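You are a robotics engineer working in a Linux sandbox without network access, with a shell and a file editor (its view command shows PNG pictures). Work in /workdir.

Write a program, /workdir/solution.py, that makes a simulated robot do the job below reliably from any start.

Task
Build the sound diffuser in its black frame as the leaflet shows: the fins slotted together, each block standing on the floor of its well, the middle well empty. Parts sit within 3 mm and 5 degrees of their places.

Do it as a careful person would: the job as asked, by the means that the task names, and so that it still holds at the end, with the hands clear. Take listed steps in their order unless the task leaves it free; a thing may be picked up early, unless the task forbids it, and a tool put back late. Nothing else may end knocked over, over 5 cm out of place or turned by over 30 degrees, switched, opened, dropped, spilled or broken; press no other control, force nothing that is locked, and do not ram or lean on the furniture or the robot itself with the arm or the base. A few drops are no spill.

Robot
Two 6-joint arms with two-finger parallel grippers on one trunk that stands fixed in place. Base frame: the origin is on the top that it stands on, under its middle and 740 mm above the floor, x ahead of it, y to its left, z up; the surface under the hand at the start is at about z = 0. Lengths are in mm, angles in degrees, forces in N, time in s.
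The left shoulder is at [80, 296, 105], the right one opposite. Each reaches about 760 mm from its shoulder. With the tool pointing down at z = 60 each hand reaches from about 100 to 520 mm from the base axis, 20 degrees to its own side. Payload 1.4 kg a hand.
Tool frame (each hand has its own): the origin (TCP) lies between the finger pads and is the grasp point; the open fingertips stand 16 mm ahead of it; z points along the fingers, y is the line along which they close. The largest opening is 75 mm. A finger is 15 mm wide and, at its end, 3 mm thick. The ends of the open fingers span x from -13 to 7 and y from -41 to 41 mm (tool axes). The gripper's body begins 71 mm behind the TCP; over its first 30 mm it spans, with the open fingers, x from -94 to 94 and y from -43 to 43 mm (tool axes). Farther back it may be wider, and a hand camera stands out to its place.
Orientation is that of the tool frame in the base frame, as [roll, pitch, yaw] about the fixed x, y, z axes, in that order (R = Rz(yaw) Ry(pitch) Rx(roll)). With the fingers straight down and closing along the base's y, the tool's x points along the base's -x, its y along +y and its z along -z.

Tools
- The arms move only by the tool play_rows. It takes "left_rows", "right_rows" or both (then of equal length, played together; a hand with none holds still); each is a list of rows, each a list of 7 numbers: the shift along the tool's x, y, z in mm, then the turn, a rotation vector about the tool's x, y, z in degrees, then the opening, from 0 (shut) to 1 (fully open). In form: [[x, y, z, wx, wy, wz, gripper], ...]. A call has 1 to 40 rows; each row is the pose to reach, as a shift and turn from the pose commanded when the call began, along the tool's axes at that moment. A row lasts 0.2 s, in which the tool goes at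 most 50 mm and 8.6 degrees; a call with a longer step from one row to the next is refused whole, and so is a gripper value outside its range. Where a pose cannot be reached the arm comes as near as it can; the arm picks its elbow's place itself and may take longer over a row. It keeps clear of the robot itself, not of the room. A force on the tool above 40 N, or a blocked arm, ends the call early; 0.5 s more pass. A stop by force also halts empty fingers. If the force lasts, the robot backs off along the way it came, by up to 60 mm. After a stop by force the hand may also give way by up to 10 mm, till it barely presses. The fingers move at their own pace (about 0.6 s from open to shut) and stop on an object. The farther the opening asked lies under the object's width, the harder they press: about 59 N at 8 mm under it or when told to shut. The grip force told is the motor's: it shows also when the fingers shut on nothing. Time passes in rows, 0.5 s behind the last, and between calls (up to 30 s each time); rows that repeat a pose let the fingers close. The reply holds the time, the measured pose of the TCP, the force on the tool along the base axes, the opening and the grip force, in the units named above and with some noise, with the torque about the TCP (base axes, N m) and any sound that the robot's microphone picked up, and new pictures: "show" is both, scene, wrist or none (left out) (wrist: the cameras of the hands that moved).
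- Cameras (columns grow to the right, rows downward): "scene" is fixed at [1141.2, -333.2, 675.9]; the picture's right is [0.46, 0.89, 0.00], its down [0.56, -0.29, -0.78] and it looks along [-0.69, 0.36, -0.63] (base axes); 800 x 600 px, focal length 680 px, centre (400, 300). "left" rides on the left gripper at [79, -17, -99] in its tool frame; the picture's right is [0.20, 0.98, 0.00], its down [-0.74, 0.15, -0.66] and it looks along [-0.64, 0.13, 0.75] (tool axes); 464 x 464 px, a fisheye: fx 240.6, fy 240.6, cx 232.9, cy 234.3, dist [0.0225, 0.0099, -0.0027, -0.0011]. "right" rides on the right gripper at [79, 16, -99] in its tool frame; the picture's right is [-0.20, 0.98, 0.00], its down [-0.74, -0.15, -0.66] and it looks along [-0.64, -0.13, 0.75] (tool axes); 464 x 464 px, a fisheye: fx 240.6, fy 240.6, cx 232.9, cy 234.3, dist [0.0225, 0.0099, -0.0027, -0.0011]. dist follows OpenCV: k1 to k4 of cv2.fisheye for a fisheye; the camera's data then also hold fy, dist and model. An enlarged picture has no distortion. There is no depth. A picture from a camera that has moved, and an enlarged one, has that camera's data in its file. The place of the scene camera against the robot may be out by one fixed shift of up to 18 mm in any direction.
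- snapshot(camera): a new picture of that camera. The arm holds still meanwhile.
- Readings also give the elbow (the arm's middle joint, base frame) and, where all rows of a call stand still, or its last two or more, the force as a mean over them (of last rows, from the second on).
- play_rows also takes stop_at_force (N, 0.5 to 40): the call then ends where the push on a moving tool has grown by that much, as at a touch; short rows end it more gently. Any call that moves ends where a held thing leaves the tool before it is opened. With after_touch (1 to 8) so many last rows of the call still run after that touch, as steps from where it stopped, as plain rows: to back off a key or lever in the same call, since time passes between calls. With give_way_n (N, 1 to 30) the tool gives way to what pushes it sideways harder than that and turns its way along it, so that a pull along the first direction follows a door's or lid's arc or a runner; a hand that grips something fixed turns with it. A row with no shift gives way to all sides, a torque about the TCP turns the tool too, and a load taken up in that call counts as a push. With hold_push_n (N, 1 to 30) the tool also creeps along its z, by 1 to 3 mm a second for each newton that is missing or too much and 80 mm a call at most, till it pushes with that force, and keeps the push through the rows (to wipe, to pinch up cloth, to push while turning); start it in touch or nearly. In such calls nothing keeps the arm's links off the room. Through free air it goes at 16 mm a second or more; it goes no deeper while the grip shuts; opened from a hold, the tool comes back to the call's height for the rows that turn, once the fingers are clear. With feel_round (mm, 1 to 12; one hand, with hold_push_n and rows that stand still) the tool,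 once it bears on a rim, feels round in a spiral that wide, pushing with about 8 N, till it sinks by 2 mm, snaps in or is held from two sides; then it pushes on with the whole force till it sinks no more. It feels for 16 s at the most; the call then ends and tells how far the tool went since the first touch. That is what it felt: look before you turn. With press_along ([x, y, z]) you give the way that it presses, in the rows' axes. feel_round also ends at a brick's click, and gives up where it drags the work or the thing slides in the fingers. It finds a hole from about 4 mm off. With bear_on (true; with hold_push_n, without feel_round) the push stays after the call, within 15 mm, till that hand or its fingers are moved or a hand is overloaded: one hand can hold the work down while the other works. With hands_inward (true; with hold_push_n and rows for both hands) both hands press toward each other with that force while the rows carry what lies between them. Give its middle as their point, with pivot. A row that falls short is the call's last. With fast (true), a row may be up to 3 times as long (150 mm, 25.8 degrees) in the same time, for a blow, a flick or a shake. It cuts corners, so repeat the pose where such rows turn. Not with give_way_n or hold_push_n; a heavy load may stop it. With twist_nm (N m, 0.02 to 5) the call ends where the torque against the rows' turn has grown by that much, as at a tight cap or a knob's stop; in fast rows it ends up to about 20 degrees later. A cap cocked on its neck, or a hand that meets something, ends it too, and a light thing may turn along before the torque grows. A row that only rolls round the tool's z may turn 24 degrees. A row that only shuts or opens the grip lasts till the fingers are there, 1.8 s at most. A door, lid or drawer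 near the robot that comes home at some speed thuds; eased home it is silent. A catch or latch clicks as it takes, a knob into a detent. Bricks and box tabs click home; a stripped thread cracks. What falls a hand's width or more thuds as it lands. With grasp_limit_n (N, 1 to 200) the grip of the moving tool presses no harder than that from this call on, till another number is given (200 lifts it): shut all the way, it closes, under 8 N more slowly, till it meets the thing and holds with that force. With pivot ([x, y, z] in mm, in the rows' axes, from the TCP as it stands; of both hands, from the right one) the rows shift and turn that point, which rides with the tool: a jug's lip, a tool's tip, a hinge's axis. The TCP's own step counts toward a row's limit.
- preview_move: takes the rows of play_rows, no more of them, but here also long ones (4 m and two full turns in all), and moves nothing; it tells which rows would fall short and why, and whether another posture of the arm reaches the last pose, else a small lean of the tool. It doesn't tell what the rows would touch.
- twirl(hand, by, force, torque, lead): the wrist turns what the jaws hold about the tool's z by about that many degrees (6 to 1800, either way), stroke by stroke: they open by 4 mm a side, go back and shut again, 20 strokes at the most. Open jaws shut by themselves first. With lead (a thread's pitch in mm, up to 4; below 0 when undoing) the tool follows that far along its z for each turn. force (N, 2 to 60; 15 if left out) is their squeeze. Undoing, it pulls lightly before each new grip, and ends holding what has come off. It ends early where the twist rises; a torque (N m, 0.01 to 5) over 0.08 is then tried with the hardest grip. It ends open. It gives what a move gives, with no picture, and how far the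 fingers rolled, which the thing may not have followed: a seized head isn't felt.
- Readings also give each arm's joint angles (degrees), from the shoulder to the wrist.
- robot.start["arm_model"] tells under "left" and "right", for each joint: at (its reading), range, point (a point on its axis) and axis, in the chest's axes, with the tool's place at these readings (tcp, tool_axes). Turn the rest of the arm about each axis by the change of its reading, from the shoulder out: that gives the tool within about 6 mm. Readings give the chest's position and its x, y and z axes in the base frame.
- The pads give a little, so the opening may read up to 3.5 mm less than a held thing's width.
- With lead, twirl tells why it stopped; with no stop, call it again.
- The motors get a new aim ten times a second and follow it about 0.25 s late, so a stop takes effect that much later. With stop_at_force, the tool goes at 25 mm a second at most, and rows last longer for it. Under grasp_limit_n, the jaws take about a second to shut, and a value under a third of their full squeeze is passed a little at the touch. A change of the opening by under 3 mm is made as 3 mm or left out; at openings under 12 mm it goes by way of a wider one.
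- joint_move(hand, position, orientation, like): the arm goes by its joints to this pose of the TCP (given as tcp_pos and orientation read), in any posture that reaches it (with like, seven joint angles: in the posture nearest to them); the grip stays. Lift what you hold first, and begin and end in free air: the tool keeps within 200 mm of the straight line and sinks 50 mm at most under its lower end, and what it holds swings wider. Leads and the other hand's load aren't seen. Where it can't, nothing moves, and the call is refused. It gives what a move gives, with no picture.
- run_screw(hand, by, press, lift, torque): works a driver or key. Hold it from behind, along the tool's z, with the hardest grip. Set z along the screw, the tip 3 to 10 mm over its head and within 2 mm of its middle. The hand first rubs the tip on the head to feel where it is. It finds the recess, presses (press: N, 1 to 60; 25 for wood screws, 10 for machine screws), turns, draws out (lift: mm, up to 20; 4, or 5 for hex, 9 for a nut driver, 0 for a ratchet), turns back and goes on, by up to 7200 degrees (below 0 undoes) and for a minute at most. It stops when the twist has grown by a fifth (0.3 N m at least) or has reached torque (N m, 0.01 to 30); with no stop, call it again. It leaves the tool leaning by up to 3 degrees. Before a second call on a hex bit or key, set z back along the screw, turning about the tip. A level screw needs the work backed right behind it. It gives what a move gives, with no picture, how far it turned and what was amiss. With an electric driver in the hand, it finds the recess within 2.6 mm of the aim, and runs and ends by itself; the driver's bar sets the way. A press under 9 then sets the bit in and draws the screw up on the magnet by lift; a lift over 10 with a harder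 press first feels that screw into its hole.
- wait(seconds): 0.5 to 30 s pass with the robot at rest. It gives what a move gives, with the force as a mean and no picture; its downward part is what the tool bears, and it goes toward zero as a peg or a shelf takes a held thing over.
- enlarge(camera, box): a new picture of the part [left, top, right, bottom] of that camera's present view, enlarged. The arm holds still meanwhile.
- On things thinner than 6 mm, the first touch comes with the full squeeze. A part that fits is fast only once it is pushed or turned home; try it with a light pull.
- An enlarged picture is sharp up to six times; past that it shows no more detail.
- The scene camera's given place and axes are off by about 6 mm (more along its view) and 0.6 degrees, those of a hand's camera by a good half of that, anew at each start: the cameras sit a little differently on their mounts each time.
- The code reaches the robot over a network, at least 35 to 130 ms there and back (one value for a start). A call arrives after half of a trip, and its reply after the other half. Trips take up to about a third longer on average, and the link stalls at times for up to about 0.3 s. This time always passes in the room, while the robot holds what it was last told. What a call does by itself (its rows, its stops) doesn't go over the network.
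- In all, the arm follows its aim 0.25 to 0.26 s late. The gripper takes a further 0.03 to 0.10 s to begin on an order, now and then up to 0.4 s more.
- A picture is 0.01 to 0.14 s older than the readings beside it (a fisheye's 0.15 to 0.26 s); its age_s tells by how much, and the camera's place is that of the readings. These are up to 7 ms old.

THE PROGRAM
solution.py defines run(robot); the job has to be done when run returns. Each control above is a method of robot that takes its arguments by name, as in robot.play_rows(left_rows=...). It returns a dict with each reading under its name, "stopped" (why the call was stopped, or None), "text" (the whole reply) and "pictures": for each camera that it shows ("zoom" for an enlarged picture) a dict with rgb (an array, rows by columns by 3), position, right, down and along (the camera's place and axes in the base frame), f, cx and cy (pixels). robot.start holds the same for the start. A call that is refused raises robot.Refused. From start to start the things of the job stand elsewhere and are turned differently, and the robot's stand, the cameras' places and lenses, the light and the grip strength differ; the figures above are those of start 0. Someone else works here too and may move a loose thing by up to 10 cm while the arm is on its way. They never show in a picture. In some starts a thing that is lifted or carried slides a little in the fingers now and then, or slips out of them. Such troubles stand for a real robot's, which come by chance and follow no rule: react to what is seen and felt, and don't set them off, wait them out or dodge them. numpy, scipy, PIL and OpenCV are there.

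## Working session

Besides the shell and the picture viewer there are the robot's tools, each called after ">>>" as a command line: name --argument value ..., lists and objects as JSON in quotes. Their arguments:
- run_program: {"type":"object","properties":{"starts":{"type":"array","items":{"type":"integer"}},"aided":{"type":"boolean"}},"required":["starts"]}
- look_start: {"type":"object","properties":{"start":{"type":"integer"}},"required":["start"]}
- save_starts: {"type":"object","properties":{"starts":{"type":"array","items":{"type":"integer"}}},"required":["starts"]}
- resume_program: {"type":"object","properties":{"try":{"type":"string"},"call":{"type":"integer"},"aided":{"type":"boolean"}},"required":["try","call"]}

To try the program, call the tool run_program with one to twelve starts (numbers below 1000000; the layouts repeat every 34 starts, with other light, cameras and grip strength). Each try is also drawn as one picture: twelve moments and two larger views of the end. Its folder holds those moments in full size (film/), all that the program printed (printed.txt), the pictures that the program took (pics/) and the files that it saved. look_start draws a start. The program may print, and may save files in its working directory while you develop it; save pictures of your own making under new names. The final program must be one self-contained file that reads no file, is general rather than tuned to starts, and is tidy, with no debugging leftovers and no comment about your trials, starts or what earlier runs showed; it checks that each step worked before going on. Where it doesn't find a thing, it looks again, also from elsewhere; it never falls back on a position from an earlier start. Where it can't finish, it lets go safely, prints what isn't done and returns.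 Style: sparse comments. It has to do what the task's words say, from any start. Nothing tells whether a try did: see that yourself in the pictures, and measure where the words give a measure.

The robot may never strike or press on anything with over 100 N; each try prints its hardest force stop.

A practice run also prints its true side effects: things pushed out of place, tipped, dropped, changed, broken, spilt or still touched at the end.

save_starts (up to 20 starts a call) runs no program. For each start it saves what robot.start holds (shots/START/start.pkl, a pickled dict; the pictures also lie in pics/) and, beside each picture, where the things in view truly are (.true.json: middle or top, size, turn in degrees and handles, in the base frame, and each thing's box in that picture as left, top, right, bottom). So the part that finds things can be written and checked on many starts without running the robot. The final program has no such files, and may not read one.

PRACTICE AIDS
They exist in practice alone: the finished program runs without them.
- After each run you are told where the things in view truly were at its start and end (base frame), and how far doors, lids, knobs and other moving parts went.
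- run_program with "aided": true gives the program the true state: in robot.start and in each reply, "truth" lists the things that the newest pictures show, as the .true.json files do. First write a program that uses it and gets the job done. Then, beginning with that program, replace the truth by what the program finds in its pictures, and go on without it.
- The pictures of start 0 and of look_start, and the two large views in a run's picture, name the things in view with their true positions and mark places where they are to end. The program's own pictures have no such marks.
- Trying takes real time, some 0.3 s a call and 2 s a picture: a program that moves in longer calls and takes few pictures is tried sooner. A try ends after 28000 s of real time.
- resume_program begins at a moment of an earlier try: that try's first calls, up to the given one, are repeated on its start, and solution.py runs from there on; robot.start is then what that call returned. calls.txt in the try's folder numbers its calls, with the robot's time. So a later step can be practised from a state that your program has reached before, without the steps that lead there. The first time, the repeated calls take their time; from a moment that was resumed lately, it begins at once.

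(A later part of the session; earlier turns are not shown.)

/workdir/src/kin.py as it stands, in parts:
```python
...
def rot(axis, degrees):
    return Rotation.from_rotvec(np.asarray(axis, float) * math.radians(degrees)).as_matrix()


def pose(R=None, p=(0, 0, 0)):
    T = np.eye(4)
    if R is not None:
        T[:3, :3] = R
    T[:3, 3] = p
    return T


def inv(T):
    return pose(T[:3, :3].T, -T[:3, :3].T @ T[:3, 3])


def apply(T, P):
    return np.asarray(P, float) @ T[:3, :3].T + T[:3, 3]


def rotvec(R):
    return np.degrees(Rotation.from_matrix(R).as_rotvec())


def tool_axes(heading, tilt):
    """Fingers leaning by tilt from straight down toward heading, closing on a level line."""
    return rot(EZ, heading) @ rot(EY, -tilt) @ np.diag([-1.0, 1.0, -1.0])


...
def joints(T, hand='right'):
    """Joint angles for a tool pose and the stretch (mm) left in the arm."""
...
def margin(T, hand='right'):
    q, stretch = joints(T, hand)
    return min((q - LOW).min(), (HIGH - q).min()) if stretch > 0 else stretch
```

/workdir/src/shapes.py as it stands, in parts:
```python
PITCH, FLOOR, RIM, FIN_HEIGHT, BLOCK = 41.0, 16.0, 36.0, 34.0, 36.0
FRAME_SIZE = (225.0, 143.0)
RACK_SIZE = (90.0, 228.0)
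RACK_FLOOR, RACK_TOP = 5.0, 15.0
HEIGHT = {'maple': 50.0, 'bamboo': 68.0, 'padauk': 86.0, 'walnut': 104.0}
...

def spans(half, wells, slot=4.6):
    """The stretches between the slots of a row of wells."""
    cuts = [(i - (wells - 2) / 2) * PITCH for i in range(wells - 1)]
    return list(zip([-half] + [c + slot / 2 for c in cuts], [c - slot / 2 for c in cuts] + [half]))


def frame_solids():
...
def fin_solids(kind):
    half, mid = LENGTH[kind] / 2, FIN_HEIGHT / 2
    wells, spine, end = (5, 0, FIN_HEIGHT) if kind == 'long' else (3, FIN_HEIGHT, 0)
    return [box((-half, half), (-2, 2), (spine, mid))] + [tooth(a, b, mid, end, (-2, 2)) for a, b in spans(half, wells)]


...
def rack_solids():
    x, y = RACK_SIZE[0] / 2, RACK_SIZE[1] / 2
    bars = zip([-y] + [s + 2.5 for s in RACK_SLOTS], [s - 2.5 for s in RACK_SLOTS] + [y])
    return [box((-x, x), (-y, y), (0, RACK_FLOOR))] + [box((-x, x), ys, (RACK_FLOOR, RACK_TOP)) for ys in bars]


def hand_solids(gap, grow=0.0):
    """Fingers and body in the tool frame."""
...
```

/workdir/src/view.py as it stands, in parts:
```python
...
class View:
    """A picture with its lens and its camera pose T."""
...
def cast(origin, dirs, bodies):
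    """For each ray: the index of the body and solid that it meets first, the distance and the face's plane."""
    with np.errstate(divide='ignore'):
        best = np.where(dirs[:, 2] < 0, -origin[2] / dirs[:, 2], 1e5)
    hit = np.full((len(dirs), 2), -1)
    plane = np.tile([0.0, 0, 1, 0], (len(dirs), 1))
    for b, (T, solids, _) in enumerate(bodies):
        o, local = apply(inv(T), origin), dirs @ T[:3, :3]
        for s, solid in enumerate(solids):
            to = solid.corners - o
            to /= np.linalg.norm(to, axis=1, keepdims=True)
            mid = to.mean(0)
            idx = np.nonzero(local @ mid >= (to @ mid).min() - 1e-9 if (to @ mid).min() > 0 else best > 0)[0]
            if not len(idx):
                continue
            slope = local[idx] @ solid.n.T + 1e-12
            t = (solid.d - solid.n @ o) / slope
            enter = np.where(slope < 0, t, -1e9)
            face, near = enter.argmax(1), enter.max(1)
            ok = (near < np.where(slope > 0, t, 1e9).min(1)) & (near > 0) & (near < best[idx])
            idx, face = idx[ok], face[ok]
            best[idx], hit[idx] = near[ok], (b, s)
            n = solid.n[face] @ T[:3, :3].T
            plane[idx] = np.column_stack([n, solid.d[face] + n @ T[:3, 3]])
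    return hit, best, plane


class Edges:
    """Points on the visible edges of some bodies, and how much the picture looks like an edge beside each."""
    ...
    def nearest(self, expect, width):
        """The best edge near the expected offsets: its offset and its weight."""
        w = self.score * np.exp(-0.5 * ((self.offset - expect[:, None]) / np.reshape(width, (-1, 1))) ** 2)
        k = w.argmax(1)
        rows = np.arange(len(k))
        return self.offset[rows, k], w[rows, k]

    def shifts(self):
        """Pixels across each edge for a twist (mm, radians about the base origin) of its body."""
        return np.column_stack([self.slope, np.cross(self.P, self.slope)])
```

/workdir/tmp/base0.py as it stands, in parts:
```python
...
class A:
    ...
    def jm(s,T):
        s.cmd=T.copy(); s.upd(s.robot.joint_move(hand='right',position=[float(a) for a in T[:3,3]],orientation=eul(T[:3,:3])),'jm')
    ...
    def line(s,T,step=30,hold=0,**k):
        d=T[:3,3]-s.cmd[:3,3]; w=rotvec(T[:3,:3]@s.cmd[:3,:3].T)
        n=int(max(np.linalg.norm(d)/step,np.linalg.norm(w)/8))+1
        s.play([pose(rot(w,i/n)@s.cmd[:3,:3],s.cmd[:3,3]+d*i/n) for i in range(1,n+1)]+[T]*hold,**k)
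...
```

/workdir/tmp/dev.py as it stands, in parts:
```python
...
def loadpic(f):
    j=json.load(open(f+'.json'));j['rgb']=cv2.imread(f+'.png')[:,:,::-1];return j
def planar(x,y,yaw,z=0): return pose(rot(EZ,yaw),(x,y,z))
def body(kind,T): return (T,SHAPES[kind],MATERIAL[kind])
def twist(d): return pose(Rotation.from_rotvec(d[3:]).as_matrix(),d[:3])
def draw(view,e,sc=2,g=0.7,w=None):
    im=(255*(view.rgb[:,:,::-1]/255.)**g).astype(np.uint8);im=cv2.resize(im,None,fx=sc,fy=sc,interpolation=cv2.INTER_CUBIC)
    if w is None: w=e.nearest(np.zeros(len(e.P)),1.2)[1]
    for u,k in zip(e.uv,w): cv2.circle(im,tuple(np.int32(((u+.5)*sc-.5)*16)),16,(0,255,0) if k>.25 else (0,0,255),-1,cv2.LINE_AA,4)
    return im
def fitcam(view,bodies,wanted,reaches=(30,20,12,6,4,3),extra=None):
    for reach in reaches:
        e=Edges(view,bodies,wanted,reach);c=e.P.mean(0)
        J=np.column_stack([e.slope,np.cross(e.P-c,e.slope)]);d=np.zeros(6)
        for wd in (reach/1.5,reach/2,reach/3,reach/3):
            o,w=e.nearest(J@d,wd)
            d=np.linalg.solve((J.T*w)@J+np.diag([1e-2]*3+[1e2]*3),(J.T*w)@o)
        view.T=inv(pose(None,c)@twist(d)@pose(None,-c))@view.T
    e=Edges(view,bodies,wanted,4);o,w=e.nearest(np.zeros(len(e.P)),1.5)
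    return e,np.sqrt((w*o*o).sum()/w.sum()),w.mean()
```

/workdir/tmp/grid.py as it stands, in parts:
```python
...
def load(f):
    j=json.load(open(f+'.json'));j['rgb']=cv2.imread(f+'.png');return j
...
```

View /workdir/tmp/a.jpg

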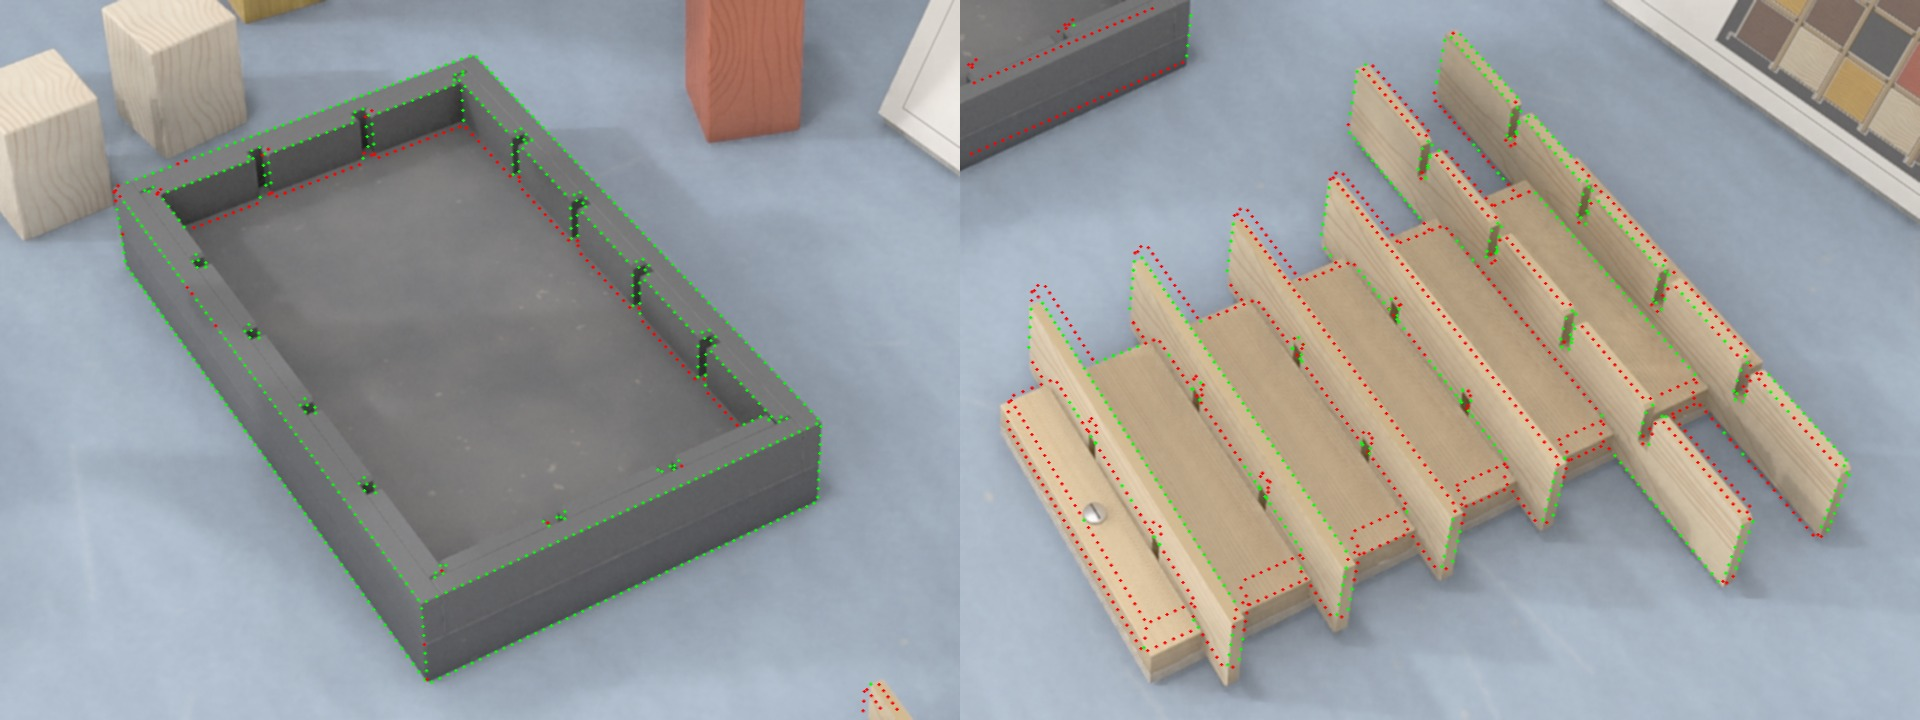

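```bash
cd /workdir; cat > tmp/t4.py <<'E'
exec(open('tmp/dev.py').read())
def mk(): return [body('frame',planar(489,-79,5)),body('rack',planar(760,-20,0))]+[body('short' if k<4 else 'long',planar(760,-20+y,0,5)) for k,y in enumerate(RACK_SLOTS)]
B=mk()
v=View(loadpic('runs/004_start0/pics/006_zoom'));fitcam(v,B,[0],(60,40,30,20,12,6,4,3))
v2=View(loadpic('runs/004_start0/pics/007_zoom'));v2.T=v.T.copy();print(fitcam(v2,B,range(2,8),(12,8,6,4,3))[1:])
def sc(vs,w):
    B=mk();t=0
    for v in vs:
        e=Edges(v,B,w,4,4);t+=e.nearest(np.zeros(len(e.P)),1.0)[1].mean()
    return t
def scan(name,vals,setf,vs,w):
    r=[]
    for x in vals:
        setf(x);SHAPES.update(frame=frame_solids(),rack=rack_solids(),long=fin_solids('long'),short=fin_solids('short'));r.append(sc(vs,w))
    b=vals[int(np.argmax(r))];setf(b);SHAPES.update(frame=frame_solids(),rack=rack_solids(),long=fin_solids('long'),short=fin_solids('short'));print(name,b,np.array(r)*100)
G=globals()
w1=View(loadpic('runs/007_start0/pics/066_zoom'));T0=w1.T.copy();print(fitcam(w1,B,[0],(40,30,20,12,6,4,3))[1:],w1.T[:3,3]-T0[:3,3],rotvec(w1.T[:3,:3]@T0[:3,:3].T))
scan('floor',np.arange(15,21,.5),lambda x:G.update(FLOOR=x),[v,w1],[0])
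scan('rackx',np.arange(86,110,2.),lambda x:G.update(RACK_SIZE=(x,RACK_SIZE[1])),[v2],[1])
scan('racktop',np.arange(11,20,1.),lambda x:G.update(RACK_TOP=x),[v2],[1])
scan('racky',np.arange(216,246,2.),lambda x:G.update(RACK_SIZE=(RACK_SIZE[0],x)),[v2],[1])
scan('rackx',np.arange(86,110,1.),lambda x:G.update(RACK_SIZE=(x,RACK_SIZE[1])),[v2],[1])
scan('slot',np.arange(4,6.1,.2),lambda x:setattr(spans,'__defaults__',(x,)),[v,w1],[0])
scan('slotfin',np.arange(4,6.1,.2),lambda x:setattr(spans,'__defaults__',(x,)),[v2],range(2,8))
B=mk()
cv2.imwrite('tmp/a.jpg',np.hstack([draw(v2,Edges(v2,B,range(8),4),1.5,.6),draw(w1,Edges(w1,B,range(8),4),900/464,.6)]),[1,92])
E
python3 tmp/t4.py
```

```text
(np.float64(0.3261197436311828), np.float64(0.5038570614998895))
(np.float64(0.5458402253026114), np.float64(0.44780980562839606)) [-1.99 -1.16  4.84] [-2.12  1.01  2.03]
floor 18.5 [85.37 85.2  84.97 85.49 87.26 90.87 94.67 95.25 92.36 89.09 87.6  86.96]
rackx 100.0 [15.45 15.76 16.16 16.28 17.32 17.2  18.74 31.57 17.07 17.57 16.84 17.05]
racktop 14.0 [14.55 14.35 22.05 36.37 31.57 22.6  22.23 19.71 13.39]
racky 230.0 [35.54 35.66 35.84 35.59 35.57 36.51 36.37 44.76 36.63 33.55 34.99 34.94 32.78 32.15 32.08]
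rackx 100.0 [31.73 31.93 32.01 32.53 32.53 32.85 32.89 33.01 34.27 35.   33.76 33.85 36.51 42.39 44.76 41.93 36.44 34.02 33.58 32.85 32.65 32.86 33.76 35.01]
slot 4.4 [94.45 94.99 95.32 95.25 94.9  94.27 93.36 92.27 91.08 90.04 88.81]
slotfin 4.4 [50.46 50.97 51.25 51.13 50.78 50.12 49.42 48.45 47.63 46.76 45.94]
```

View /workdir/tmp/a.jpg

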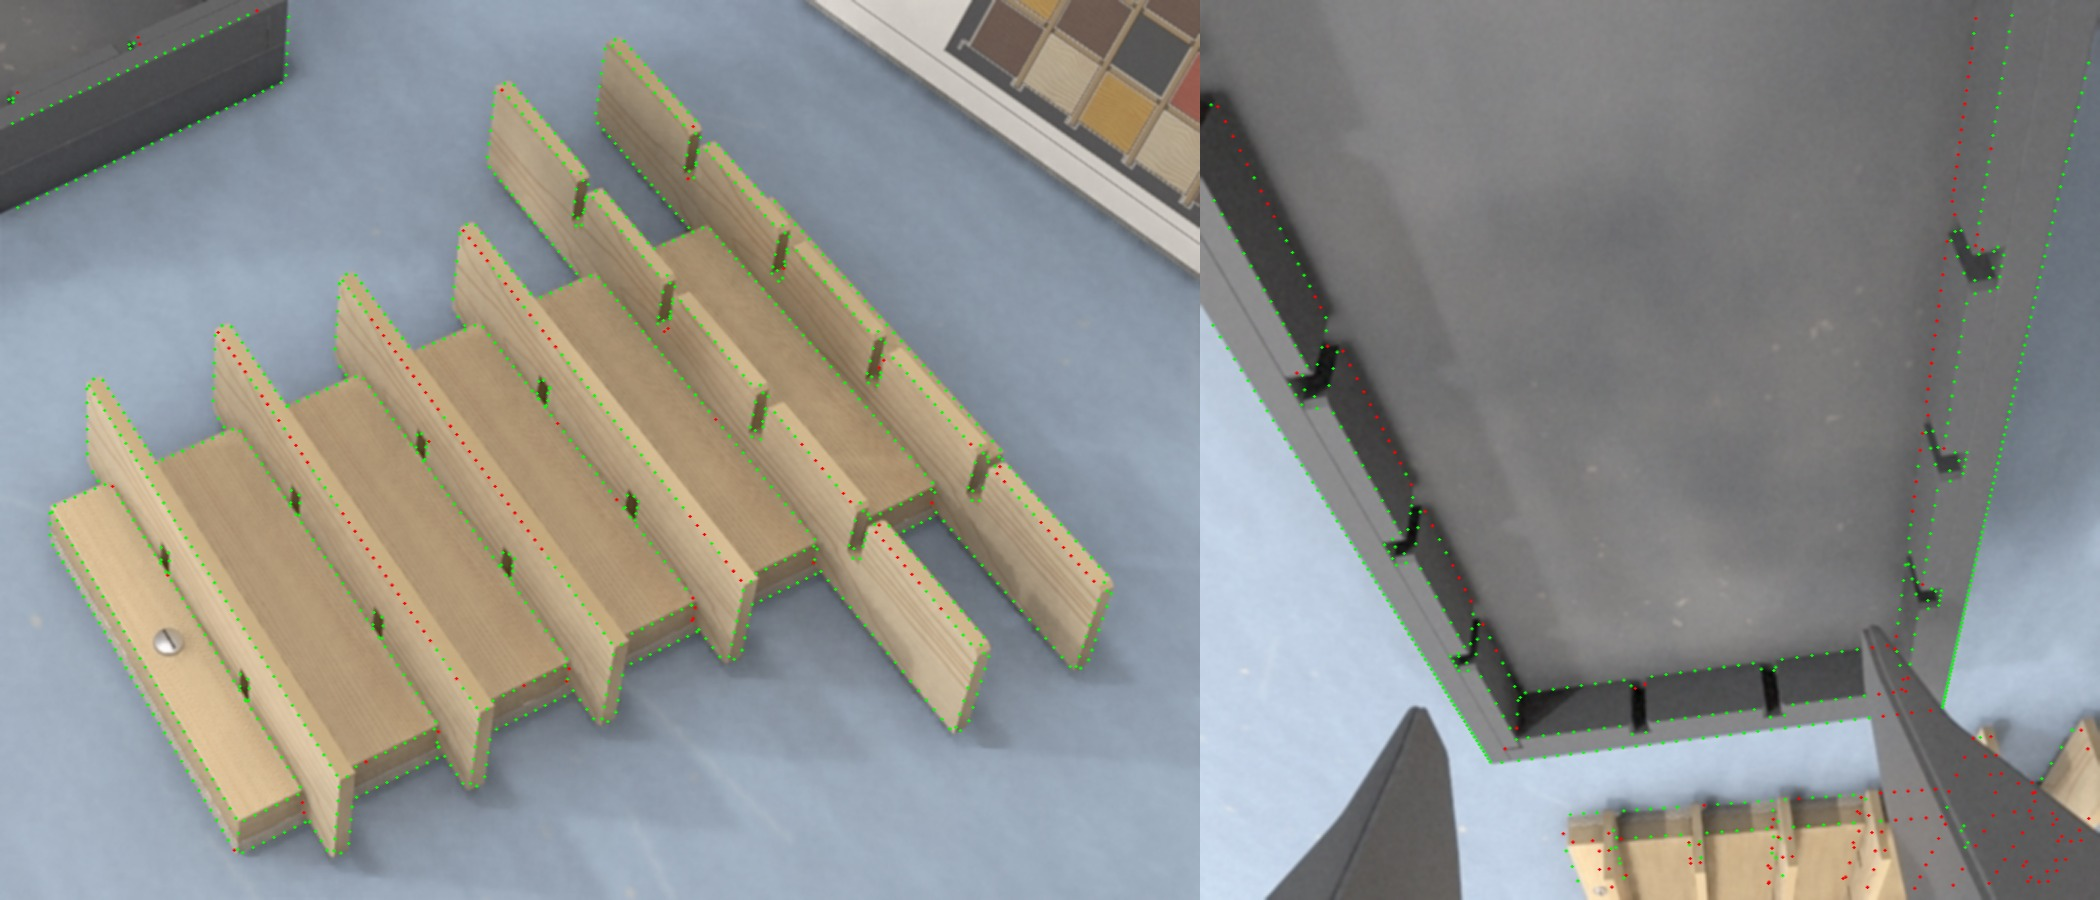

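```bash
cd /workdir; sed -i 's/41.0, 16.0, 36.0, 34.0, 36.0/41.0, 18.0, 36.0, 34.0, 36.0/; s/RACK_SIZE = (90.0, 228.0)/RACK_SIZE = (100.0, 230.0)/; s/RACK_FLOOR, RACK_TOP = 5.0, 15.0/RACK_FLOOR, RACK_TOP = 5.0, 14.0/; s/slot=4.6/slot=4.5/' src/shapes.py
cat src/kin.py tmp/base0.py > solution.py; cat >> solution.py <<'E'
import pickle
def run(robot):
    a=A(robot); log=[]
    fr=[t for t in robot.start['truth'] if 'frame' in t['name']][0]
    c=np.array(fr['centre'],float)
    a.jm(pose(tool_axes(0,20),[450,-280,150]))
    rng=np.random.default_rng(1)
    n=0
    while n<26:
        h=rng.uniform(-70,100); th=rng.uniform(-10,50)
        R=tool_axes(h,th); p=c+[rng.uniform(-130,130),rng.uniform(-170,40),0]; p[2]=rng.uniform(100,190)
        T=pose(R,p)
        if margin(T)<5 or joints(T)[1]<4: continue
        cam=apply(T,[79,16,-99]); d=c-cam; d/=np.linalg.norm(d)
        if cam[2]<165 or cam[1]>60 or d@(R@[-0.45,-0.1,0.88])<0.85: continue
        if p[0]<440 and p[2]<140: continue
        ok=True
        w=rotvec(R@a.cmd[:3,:3].T)
        for s in np.linspace(0,1,10):
            U=pose(rot(w,s)@a.cmd[:3,:3],a.cmd[:3,3]*(1-s)+s*p)
            if margin(U)<3 or joints(U)[1]<3: ok=False
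        if not ok: continue
        a.line(T,hold=2,show='wrist',quiet=True); n+=1
        log.append({k:v for k,v in a.r.items() if k!='text'}|{'cmd':T})
    pickle.dump((robot.start,log),open('log.pkl','wb'))
E
```

```text
(no output)
```

>>> run_program --starts '[0,2,11]' --aided true

```text
start 0: the program ran to its end; ended at 59 s after 27 calls; force stops 0; side effects: none; picture: runs/009_start0/film.png
truly, at the start (base frame, mm): diffuser frame middle [489.0, -79.0, 18.0], turned 5.0 degrees; long fin middle [760.0, 37.0, 22.0], turned 0.0 degrees; long fin middle [760.0, 75.0, 22.0], turned 0.0 degrees; short fin middle [760.0, -115.0, 22.0], turned 0.0 degrees; short fin middle [760.0, -77.0, 22.0], turned 0.0 degrees; short fin middle [760.0, -39.0, 22.0], turned 0.0 degrees; short fin middle [760.0, -1.0, 22.0], turned 0.0 degrees; maple diffuser block middle [335.0, -172.0, 25.0], turned 7.0 degrees; maple diffuser block middle [269.0, -200.0, 25.0], turned 3.0 degrees; maple diffuser block middle [157.0, -147.0, 25.0], turned -20.0 degrees; maple diffuser block middle [313.0, -112.0, 25.0], turned 12.0 degrees; bamboo diffuser block middle [251.0, -53.0, 34.0], turned 0.0 degrees; bamboo diffuser block middle [193.0, -33.0, 34.0], turned -8.0 degrees; bamboo diffuser block middle [120.0, -29.0, 34.0], turned 9.0 degrees; padauk diffuser block middle [405.0, 77.0, 43.0], turned -14.0 degrees; padauk diffuser block middle [258.0, 27.0, 43.0], turned -8.0 degrees
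truly, at the end (base frame, mm): diffuser frame middle [489.0, -79.0, 18.0], turned 5.0 degrees; long fin middle [760.0, 37.0, 22.0], turned 0.0 degrees; long fin middle [760.0, 75.0, 22.0], turned 0.0 degrees; short fin middle [760.0, -115.0, 22.0], turned 0.0 degrees; short fin middle [760.0, -77.0, 22.0], turned 0.0 degrees; short fin middle [760.0, -39.0, 22.0], turned 0.0 degrees; short fin middle [760.0, -1.0, 22.0], turned 0.0 degrees; maple diffuser block middle [335.0, -172.0, 25.0], turned 7.0 degrees; maple diffuser block middle [269.0, -200.0, 25.0], turned 3.0 degrees; maple diffuser block middle [157.0, -147.0, 25.0], turned -20.0 degrees; maple diffuser block middle [313.0, -112.0, 25.0], turned 12.0 degrees; bamboo diffuser block middle [251.0, -53.0, 34.0], turned 0.0 degrees; bamboo diffuser block middle [193.0, -33.0, 34.0], turned -8.0 degrees; bamboo diffuser block middle [120.0, -29.0, 34.0], turned 9.0 degrees; padauk diffuser block middle [405.0, 77.0, 43.0], turned -14.0 degrees; padauk diffuser block middle [258.0, 27.0, 43.0], turned -8.0 degrees
jm t 0.9 p [ 450.3 -280.8  147. ] err [ 0.3 -0.8 -3. ] rerr [0.09 0.8  0.23] F [2.7, 0.0, 1.5] gap 75.1 q [2.8, 18.4, 0.0, 77.9, 64.6, 90.7, 2.5] None

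start 2: the program ran to its end; ended at 58 s after 27 calls; force stops 0; side effects: none; picture: runs/009_start2/film.png
truly, at the start (base frame, mm): diffuser frame middle [499.0, -57.0, 18.0], turned -24.0 degrees; long fin middle [760.0, 37.0, 22.0], turned 0.0 degrees; long fin middle [760.0, 75.0, 22.0], turned 0.0 degrees; short fin middle [760.0, -115.0, 22.0], turned 0.0 degrees; short fin middle [760.0, -77.0, 22.0], turned 0.0 degrees; short fin middle [760.0, -39.0, 22.0], turned 0.0 degrees; short fin middle [760.0, -1.0, 22.0], turned 0.0 degrees; maple diffuser block middle [386.0, -212.0, 25.0], turned 22.0 degrees; maple diffuser block middle [267.0, -203.0, 25.0], turned -11.0 degrees; maple diffuser block middle [220.0, -137.0, 25.0], turned -14.0 degrees; maple diffuser block middle [329.0, -20.0, 25.0], turned 14.0 degrees; bamboo diffuser block middle [270.0, -52.0, 34.0], turned 0.0 degrees; bamboo diffuser block middle [184.0, -17.0, 34.0], turned 18.0 degrees; bamboo diffuser block middle [127.0, -152.0, 34.0], turned -20.0 degrees; padauk diffuser block middle [319.0, 42.0, 43.0], turned 7.0 degrees; padauk diffuser block middle [253.0, 28.0, 43.0], turned 4.0 degrees
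truly, at the end (base frame, mm): diffuser frame middle [499.0, -57.0, 18.0], turned -24.0 degrees; long fin middle [760.0, 37.0, 22.0], turned 0.0 degrees; long fin middle [760.0, 75.0, 22.0], turned 0.0 degrees; short fin middle [760.0, -115.0, 22.0], turned 0.0 degrees; short fin middle [760.0, -77.0, 22.0], turned 0.0 degrees; short fin middle [760.0, -39.0, 22.0], turned 0.0 degrees; short fin middle [760.0, -1.0, 22.0], turned 0.0 degrees; maple diffuser block middle [386.0, -212.0, 25.0], turned 22.0 degrees; maple diffuser block middle [267.0, -203.0, 25.0], turned -11.0 degrees; maple diffuser block middle [220.0, -137.0, 25.0], turned -14.0 degrees; maple diffuser block middle [329.0, -20.0, 25.0], turned 14.0 degrees; bamboo diffuser block middle [270.0, -52.0, 34.0], turned 0.0 degrees; bamboo diffuser block middle [184.0, -17.0, 34.0], turned 18.0 degrees; bamboo diffuser block middle [127.0, -152.0, 34.0], turned -20.0 degrees; padauk diffuser block middle [319.0, 42.0, 43.0], turned 7.0 degrees; padauk diffuser block middle [253.0, 28.0, 43.0], turned 4.0 degrees
jm t 0.9 p [ 450.2 -280.2  147.2] err [ 0.2 -0.2 -2.8] rerr [0.19 0.8  0.37] F [0.2, -1.5, -1.0] gap 75.0 q [2.9, 18.3, 0.0, 78.0, 64.5, 90.7, 2.5] None

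start 11: the program ran to its end; ended at 59 s after 27 calls; force stops 0; side effects: none; picture: runs/009_start11/film.png
truly, at the start (base frame, mm): diffuser frame middle [498.0, -49.0, 18.0], turned -18.0 degrees; long fin middle [760.0, 37.0, 22.0], turned 0.0 degrees; long fin middle [760.0, 75.0, 22.0], turned 0.0 degrees; short fin middle [760.0, -115.0, 22.0], turned 0.0 degrees; short fin middle [760.0, -77.0, 22.0], turned 0.0 degrees; short fin middle [760.0, -39.0, 22.0], turned 0.0 degrees; short fin middle [760.0, -1.0, 22.0], turned 0.0 degrees; maple diffuser block middle [315.0, -181.0, 25.0], turned -17.0 degrees; maple diffuser block middle [254.0, -128.0, 25.0], turned -11.0 degrees; maple diffuser block middle [152.0, -17.0, 25.0], turned 31.0 degrees; maple diffuser block middle [331.0, -43.0, 25.0], turned 4.0 degrees; bamboo diffuser block middle [272.0, -38.0, 34.0], turned 10.0 degrees; bamboo diffuser block middle [215.0, 13.0, 34.0], turned 5.0 degrees; bamboo diffuser block middle [130.0, -85.0, 34.0], turned -34.0 degrees; padauk diffuser block middle [331.0, 24.0, 43.0], turned -6.0 degrees; padauk diffuser block middle [267.0, 78.0, 43.0], turned -9.0 degrees
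truly, at the end (base frame, mm): diffuser frame middle [498.0, -49.0, 18.0], turned -18.0 degrees; long fin middle [760.0, 37.0, 22.0], turned 0.0 degrees; long fin middle [760.0, 75.0, 22.0], turned 0.0 degrees; short fin middle [760.0, -115.0, 22.0], turned 0.0 degrees; short fin middle [760.0, -77.0, 22.0], turned 0.0 degrees; short fin middle [760.0, -39.0, 22.0], turned 0.0 degrees; short fin middle [760.0, -1.0, 22.0], turned 0.0 degrees; maple diffuser block middle [315.0, -181.0, 25.0], turned -17.0 degrees; maple diffuser block middle [254.0, -128.0, 25.0], turned -11.0 degrees; maple diffuser block middle [152.0, -17.0, 25.0], turned 31.0 degrees; maple diffuser block middle [331.0, -43.0, 25.0], turned 4.0 degrees; bamboo diffuser block middle [272.0, -38.0, 34.0], turned 10.0 degrees; bamboo diffuser block middle [215.0, 13.0, 34.0], turned 5.0 degrees; bamboo diffuser block middle [130.0, -85.0, 34.0], turned -34.0 degrees; padauk diffuser block middle [331.0, 24.0, 43.0], turned -6.0 degrees; padauk diffuser block middle [267.0, 78.0, 43.0], turned -9.0 degrees
jm t 0.9 p [ 450.6 -281.1  146.6] err [ 0.6 -1.1 -3.4] rerr [-0.   0.8  0.5] F [7.0, 0.0, 3.6] gap 75.0 q [2.8, 18.4, 0.0, 77.9, 64.5, 90.8, 2.3] None
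```

```bash
cd /workdir; ls -la runs/*/log.pkl
```

```text
-rw-r--r-- 1 agent agent 19640089 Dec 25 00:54 runs/009_start0/log.pkl
-rw-r--r-- 1 agent agent 19640092 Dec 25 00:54 runs/009_start11/log.pkl
-rw-r--r-- 1 agent agent 19640086 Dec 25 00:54 runs/009_start2/log.pkl
```

```bash
cd /workdir; python3 - <<'E'
s=open('src/view.py').read()
s=s.replace("""    with np.errstate(divide='ignore'):
        best = np.where(dirs[:, 2] < 0, -origin[2] / dirs[:, 2], 1e5)
""","""    best = np.full(len(dirs), 1e5)
""")
s+='''

def twist(d):
    return pose(Rotation.from_rotvec(d[3:]).as_matrix(), d[:3])


def about(p):
    """Maps a twist about the point p to the same twist about the base origin."""
    A = np.eye(6)
    A[:3, 3:] = np.cross(p, np.eye(3)).T
    return A


def spread(T, mm, degrees):
    """Covariance of a twist about the base origin, from sigmas along the axes of the pose T."""
    A = about(T[:3, 3]) @ np.kron(np.eye(2), T[:3, :3])
    return A @ np.diag(np.r_[np.ones(3) * mm, np.ones(3) * np.radians(degrees)] ** 2 + 1e-12) @ A.T


def search(edges, J, start, root, rng):
    """Best parameters for edges that lie J.z off, by a population that narrows down on the picture's edges."""
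    reach = edges.reach
    pick = rng.permutation(len(J))[:350]
    J, score = J[pick], np.pad(edges.score[pick], ((0, 0), (1, 1)))
    rows = np.arange(len(J))[:, None]
    Z = start + rng.standard_normal((1500, J.shape[1])) @ root.T
    width = max(reach / 8, 1.5)
    while True:
        table = np.zeros_like(score)
        for k in range(-int(2 * width), int(2 * width) + 1):
            table = np.maximum(table, np.roll(score, k, 1) * math.exp(-0.5 * (k / width) ** 2))
        table[:, [0, -1]] = 0
        for _ in range(2):
            at = np.clip(np.rint(J @ Z.T).astype(int) + reach + 1, 0, 2 * reach + 2)
            value = table[rows, at].mean(0) - 0.002 * (Z ** 2).sum(1)
            Z = Z[np.argsort(-value)[:60]]
            step = np.linalg.cholesky(np.linalg.inv(J.T @ J / len(J) / (0.7 * width) ** 2 + 4 * np.linalg.inv(root @ root.T)))
            Z = np.vstack([Z, np.repeat(Z, 14, 0) + rng.standard_normal((840, J.shape[1])) @ step.T])
        if width <= 1.5:
            return Z[:60]
        width = max(width / 1.6, 1.5)


def settle(edges, J, z, base, widths):
    """Weighted least squares on the nearest edges; z is whitened, so its prior is the unit ball."""
    for width in widths:
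        offset, w = edges.nearest(J @ (z - base), width)
        w = w * min(1.0, 120 / (w.sum() + 1e-9)) / (0.8 * width) ** 2
        info = (J.T * w) @ J
        z = np.linalg.solve(info + np.eye(len(z)), (J.T * w) @ (offset + J @ base))
    return z, info, edges.nearest(J @ (z - base), 1.2)[1]


class Fit:
    """The rigid move D of the moving bodies that lays the edges of the wanted ones on those of the picture."""

    def __init__(self, view, bodies, wanted, moving, cov):
        rng = np.random.default_rng(0)
        pivot = np.mean([bodies[b][0][:3, 3] for b in wanted], 0)
        back = np.linalg.inv(about(pivot))
        L = np.linalg.cholesky(back @ cov @ back.T + 1e-10 * np.eye(6))
        z, root = np.zeros(6), np.eye(6)
        self.D, self.quality, self.count, self.info = np.eye(4), 0.0, 0, np.zeros((6, 6))
        edges = Edges(view, bodies, wanted, 1, 14)
        for turn in range(4):
            if len(edges.P) < 8:
                return
            J = edges.shifts() @ about(pivot) @ L
            reach = int(np.clip(2.6 * np.percentile(np.linalg.norm(J @ root, axis=1), 75), 4, 70))
            moved = [(self.D @ T if b in moving else T, s, m) for b, (T, s, m) in enumerate(bodies)]
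            edges = Edges(view, moved, wanted, reach)
            if len(edges.P) < 8:
                return
            J, base = edges.shifts() @ about(pivot) @ L, z
            starts = [z]
            if reach > 5:
                starts += list(base + search(edges, J, np.zeros(6), root, rng)[:48:6])
            tries = [settle(edges, J, s, base, (2.5, 1.8, 1.2, 1.0)) for s in starts]
            z, info, w = max(tries, key=lambda t: t[2].mean() - 0.002 * t[0] @ t[0])
            self.D = pose(None, pivot) @ twist(L @ z) @ pose(None, -pivot)
            moved_px = np.abs(J @ (z - base)).mean()
            root = np.linalg.cholesky(np.linalg.inv(J.T @ J / len(J) / (0.5 + 0.08 * moved_px) ** 2 + np.eye(6)))
            if moved_px < 1.0 and reach < 12:
                break
        self.quality, self.count, self.edges, self.weights = float(w.mean()), len(w), edges, w
        self.sigmas = float(np.linalg.norm(z))
        W = np.linalg.inv(about(pivot) @ L)
        self.info = W.T @ info @ W
'''
open('src/view.py','w').write(s)
E
cat > tmp/t5.py <<'E'
exec(open('tmp/dev.py').read())
import time
def rd(r): return pose(Rotation.from_euler('xyz',r['right_orientation'],degrees=True).as_matrix(),r['right_tcp_pos'])
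for s in (0,2,11):
    st,log=pickle.load(open(f'runs/009_start{s}/log.pkl','rb'))
    B0=[body('rack',planar(760,-20,0))]
    for t in st['truth']:
        k=t['name'].split()[0];k='frame' if k=='diffuser' else k
        B0.append(body(k,planar(*t['centre'][:2],t['yaw'],t['foot_top_z'][0])))
    out=[];res=[]
    for r in log:
        v=View(r['pictures']['right']);T=rd(r);t0=time.time()
        B=B0+[(T,hand_solids(75,3),'hand')]
        f=Fit(v,B,range(8),range(len(B0)),spread(T,7,3))
        Tt=inv(f.D)@T
        if s==0: print(f'{f.quality:.2f} {f.count} {time.time()-t0:.1f}s',Tt[:3,3]-T[:3,3],rotvec(Tt[:3,:3]@T[:3,:3].T),r['right_joint angles'])
        res.append((T,v.T.copy(),inv(f.D)@v.T,f.quality,f.info,r['cmd']))
        out.append(draw(v,f.edges,1,w=f.weights))
    print(np.array([x[3] for x in res]))
    pickle.dump(res,open(f'tmp/cal{s}.pkl','wb'))
    if s==0: cv2.imwrite('tmp/a.jpg',np.vstack([np.hstack(out[k:k+4]) for k in (0,4)]),[1,92])
E
python3 tmp/t5.py
```

```text
0.41 308 0.1s [-3.17 -0.9   2.04] [-2.31  0.34  1.16] [27.5, 28.0, 0.0, 68.5, 63.3, 79.4, -28.1]
0.51 184 0.0s [-3.45 -0.65  5.4 ] [-1.04  1.15  2.25] [10.7, 18.6, 0.0, 70.4, 75.2, 75.5, -40.0]
0.45 324 0.1s [-2.7  -6.15  2.17] [-1.86  0.49  1.39] [27.5, 11.9, 0.0, 83.6, 58.4, 67.7, -37.0]
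0.53 222 0.1s [-4.9   3.99  3.39] [-2.44  1.22  2.02] [23.2, 5.1, 0.0, 95.8, 51.0, 103.3, 24.2]
0.48 310 0.1s [-3.1  -1.64  2.02] [-2.48  0.86  1.6 ] [34.8, 30.4, 0.0, 64.1, 58.6, 101.8, 21.9]
0.45 269 0.1s [-4.36  0.28  4.13] [-1.87  0.71  2.05] [26.1, 37.7, 0.0, 52.4, 73.6, 85.0, -18.8]
0.50 271 0.1s [-3.62  0.8  -0.03] [-2.84  1.35  1.46] [33.3, 3.4, 0.0, 97.6, 44.9, 116.4, 32.9]
0.53 234 0.1s [-6.4   1.91  0.39] [-2.82  1.01  1.58] [26.5, -6.8, 0.0, 112.9, 33.6, 101.4, 12.4]
0.50 231 0.0s [-4.36  3.9   3.28] [-2.11  1.32  2.  ] [19.3, 26.9, 0.0, 63.2, 64.1, 97.2, 13.1]
0.50 337 0.1s [-0.82  2.6   2.7 ] [-2.7   1.86  1.4 ] [32.7, 36.7, 0.0, 54.9, 71.0, 119.2, 58.8]
0.48 193 0.0s [-4.73  1.11  6.48] [-1.63  1.13  2.05] [12.5, 2.3, 0.0, 97.2, 61.1, 84.3, -16.5]
0.50 177 0.0s [-2.72 -3.85  9.11] [-1.27  1.29  1.83] [17.0, 6.8, 0.0, 86.4, 77.7, 77.4, -56.9]
0.51 271 0.1s [-5.02 -3.08  1.57] [-2.54  0.26  1.41] [35.3, 8.0, 0.0, 87.3, 45.9, 92.4, 3.2]
0.46 299 0.1s [-5.43 -1.62 -0.13] [-2.05  0.54  1.39] [22.3, 6.9, 0.0, 91.2, 43.5, 71.4, -22.0]
0.51 367 0.1s [-1.06  4.53  3.78] [-2.4   1.94  1.77] [26.6, 41.4, 0.0, 50.5, 73.9, 111.7, 57.6]
0.47 329 0.1s [-2.64 -1.14  3.13] [-2.19  1.09  1.83] [29.7, 31.9, 0.0, 69.0, 62.6, 97.2, 20.4]
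0.46 272 0.1s [-4.02  1.02  4.42] [-1.24  1.29  2.04] [11.0, 32.1, 0.0, 61.6, 65.8, 80.8, -25.5]
0.45 254 0.1s [-3.92  0.73  3.03] [-1.48  1.4   1.95] [13.9, 17.3, 0.0, 89.6, 49.5, 90.9, 3.3]
0.50 249 0.0s [-4.82 -2.84 -1.64] [-3.07  0.39  1.34] [40.7, -5.7, 0.0, 105.7, 35.5, 100.3, 10.1]
0.52 279 0.1s [-5.52  1.42  2.19] [-2.57  0.93  2.03] [32.0, 12.6, 0.0, 88.3, 49.7, 100.9, 19.2]
0.52 198 0.1s [-5.47  2.85  0.28] [-2.84  1.18  1.72] [28.7, -14.8, 0.0, 115.0, 40.9, 110.7, 23.1]
0.51 175 0.0s [-4.4  -1.53  6.08] [-1.13  1.06  2.16] [14.6, 11.6, 0.0, 82.4, 68.7, 77.2, -37.4]
0.47 228 0.1s [-4.08  0.65  6.97] [-1.62  1.17  1.82] [17.8, 16.6, 0.0, 80.8, 67.4, 87.7, -7.0]
0.48 380 0.1s [-3.55 -2.97  0.46] [-1.32  0.48  1.31] [16.9, 32.1, 0.0, 59.2, 62.2, 54.9, -49.9]
0.47 303 0.1s [-1.01  4.93  7.02] [-1.74  1.09  2.32] [19.6, 37.3, 0.0, 55.1, 82.3, 93.1, 37.5]
0.52 208 0.0s [-4.06  0.84  2.87] [-2.44  1.13  1.71] [29.6, 3.3, 0.0, 89.4, 61.4, 103.1, 25.6]
[0.41 0.51 0.45 0.53 0.48 0.45 0.5  0.53 0.5  0.5  0.48 0.5  0.51 0.46 0.51 0.47 0.46 0.45 0.5  0.52 0.52 0.51 0.47 0.48 0.47 0.52]
[0.45 0.47 0.46 0.45 0.47 0.47 0.44 0.44 0.48 0.44 0.48 0.44 0.46 0.47 0.46 0.45 0.49 0.44 0.44 0.48 0.47 0.5  0.47 0.44 0.45 0.5 ]
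[0.41 0.42 0.41 0.43 0.47 0.45 0.4  0.44 0.45 0.43 0.45 0.41 0.41 0.42 0.41 0.47 0.4  0.42 0.43 0.48 0.45 0.42 0.41 0.42 0.46 0.45]
```

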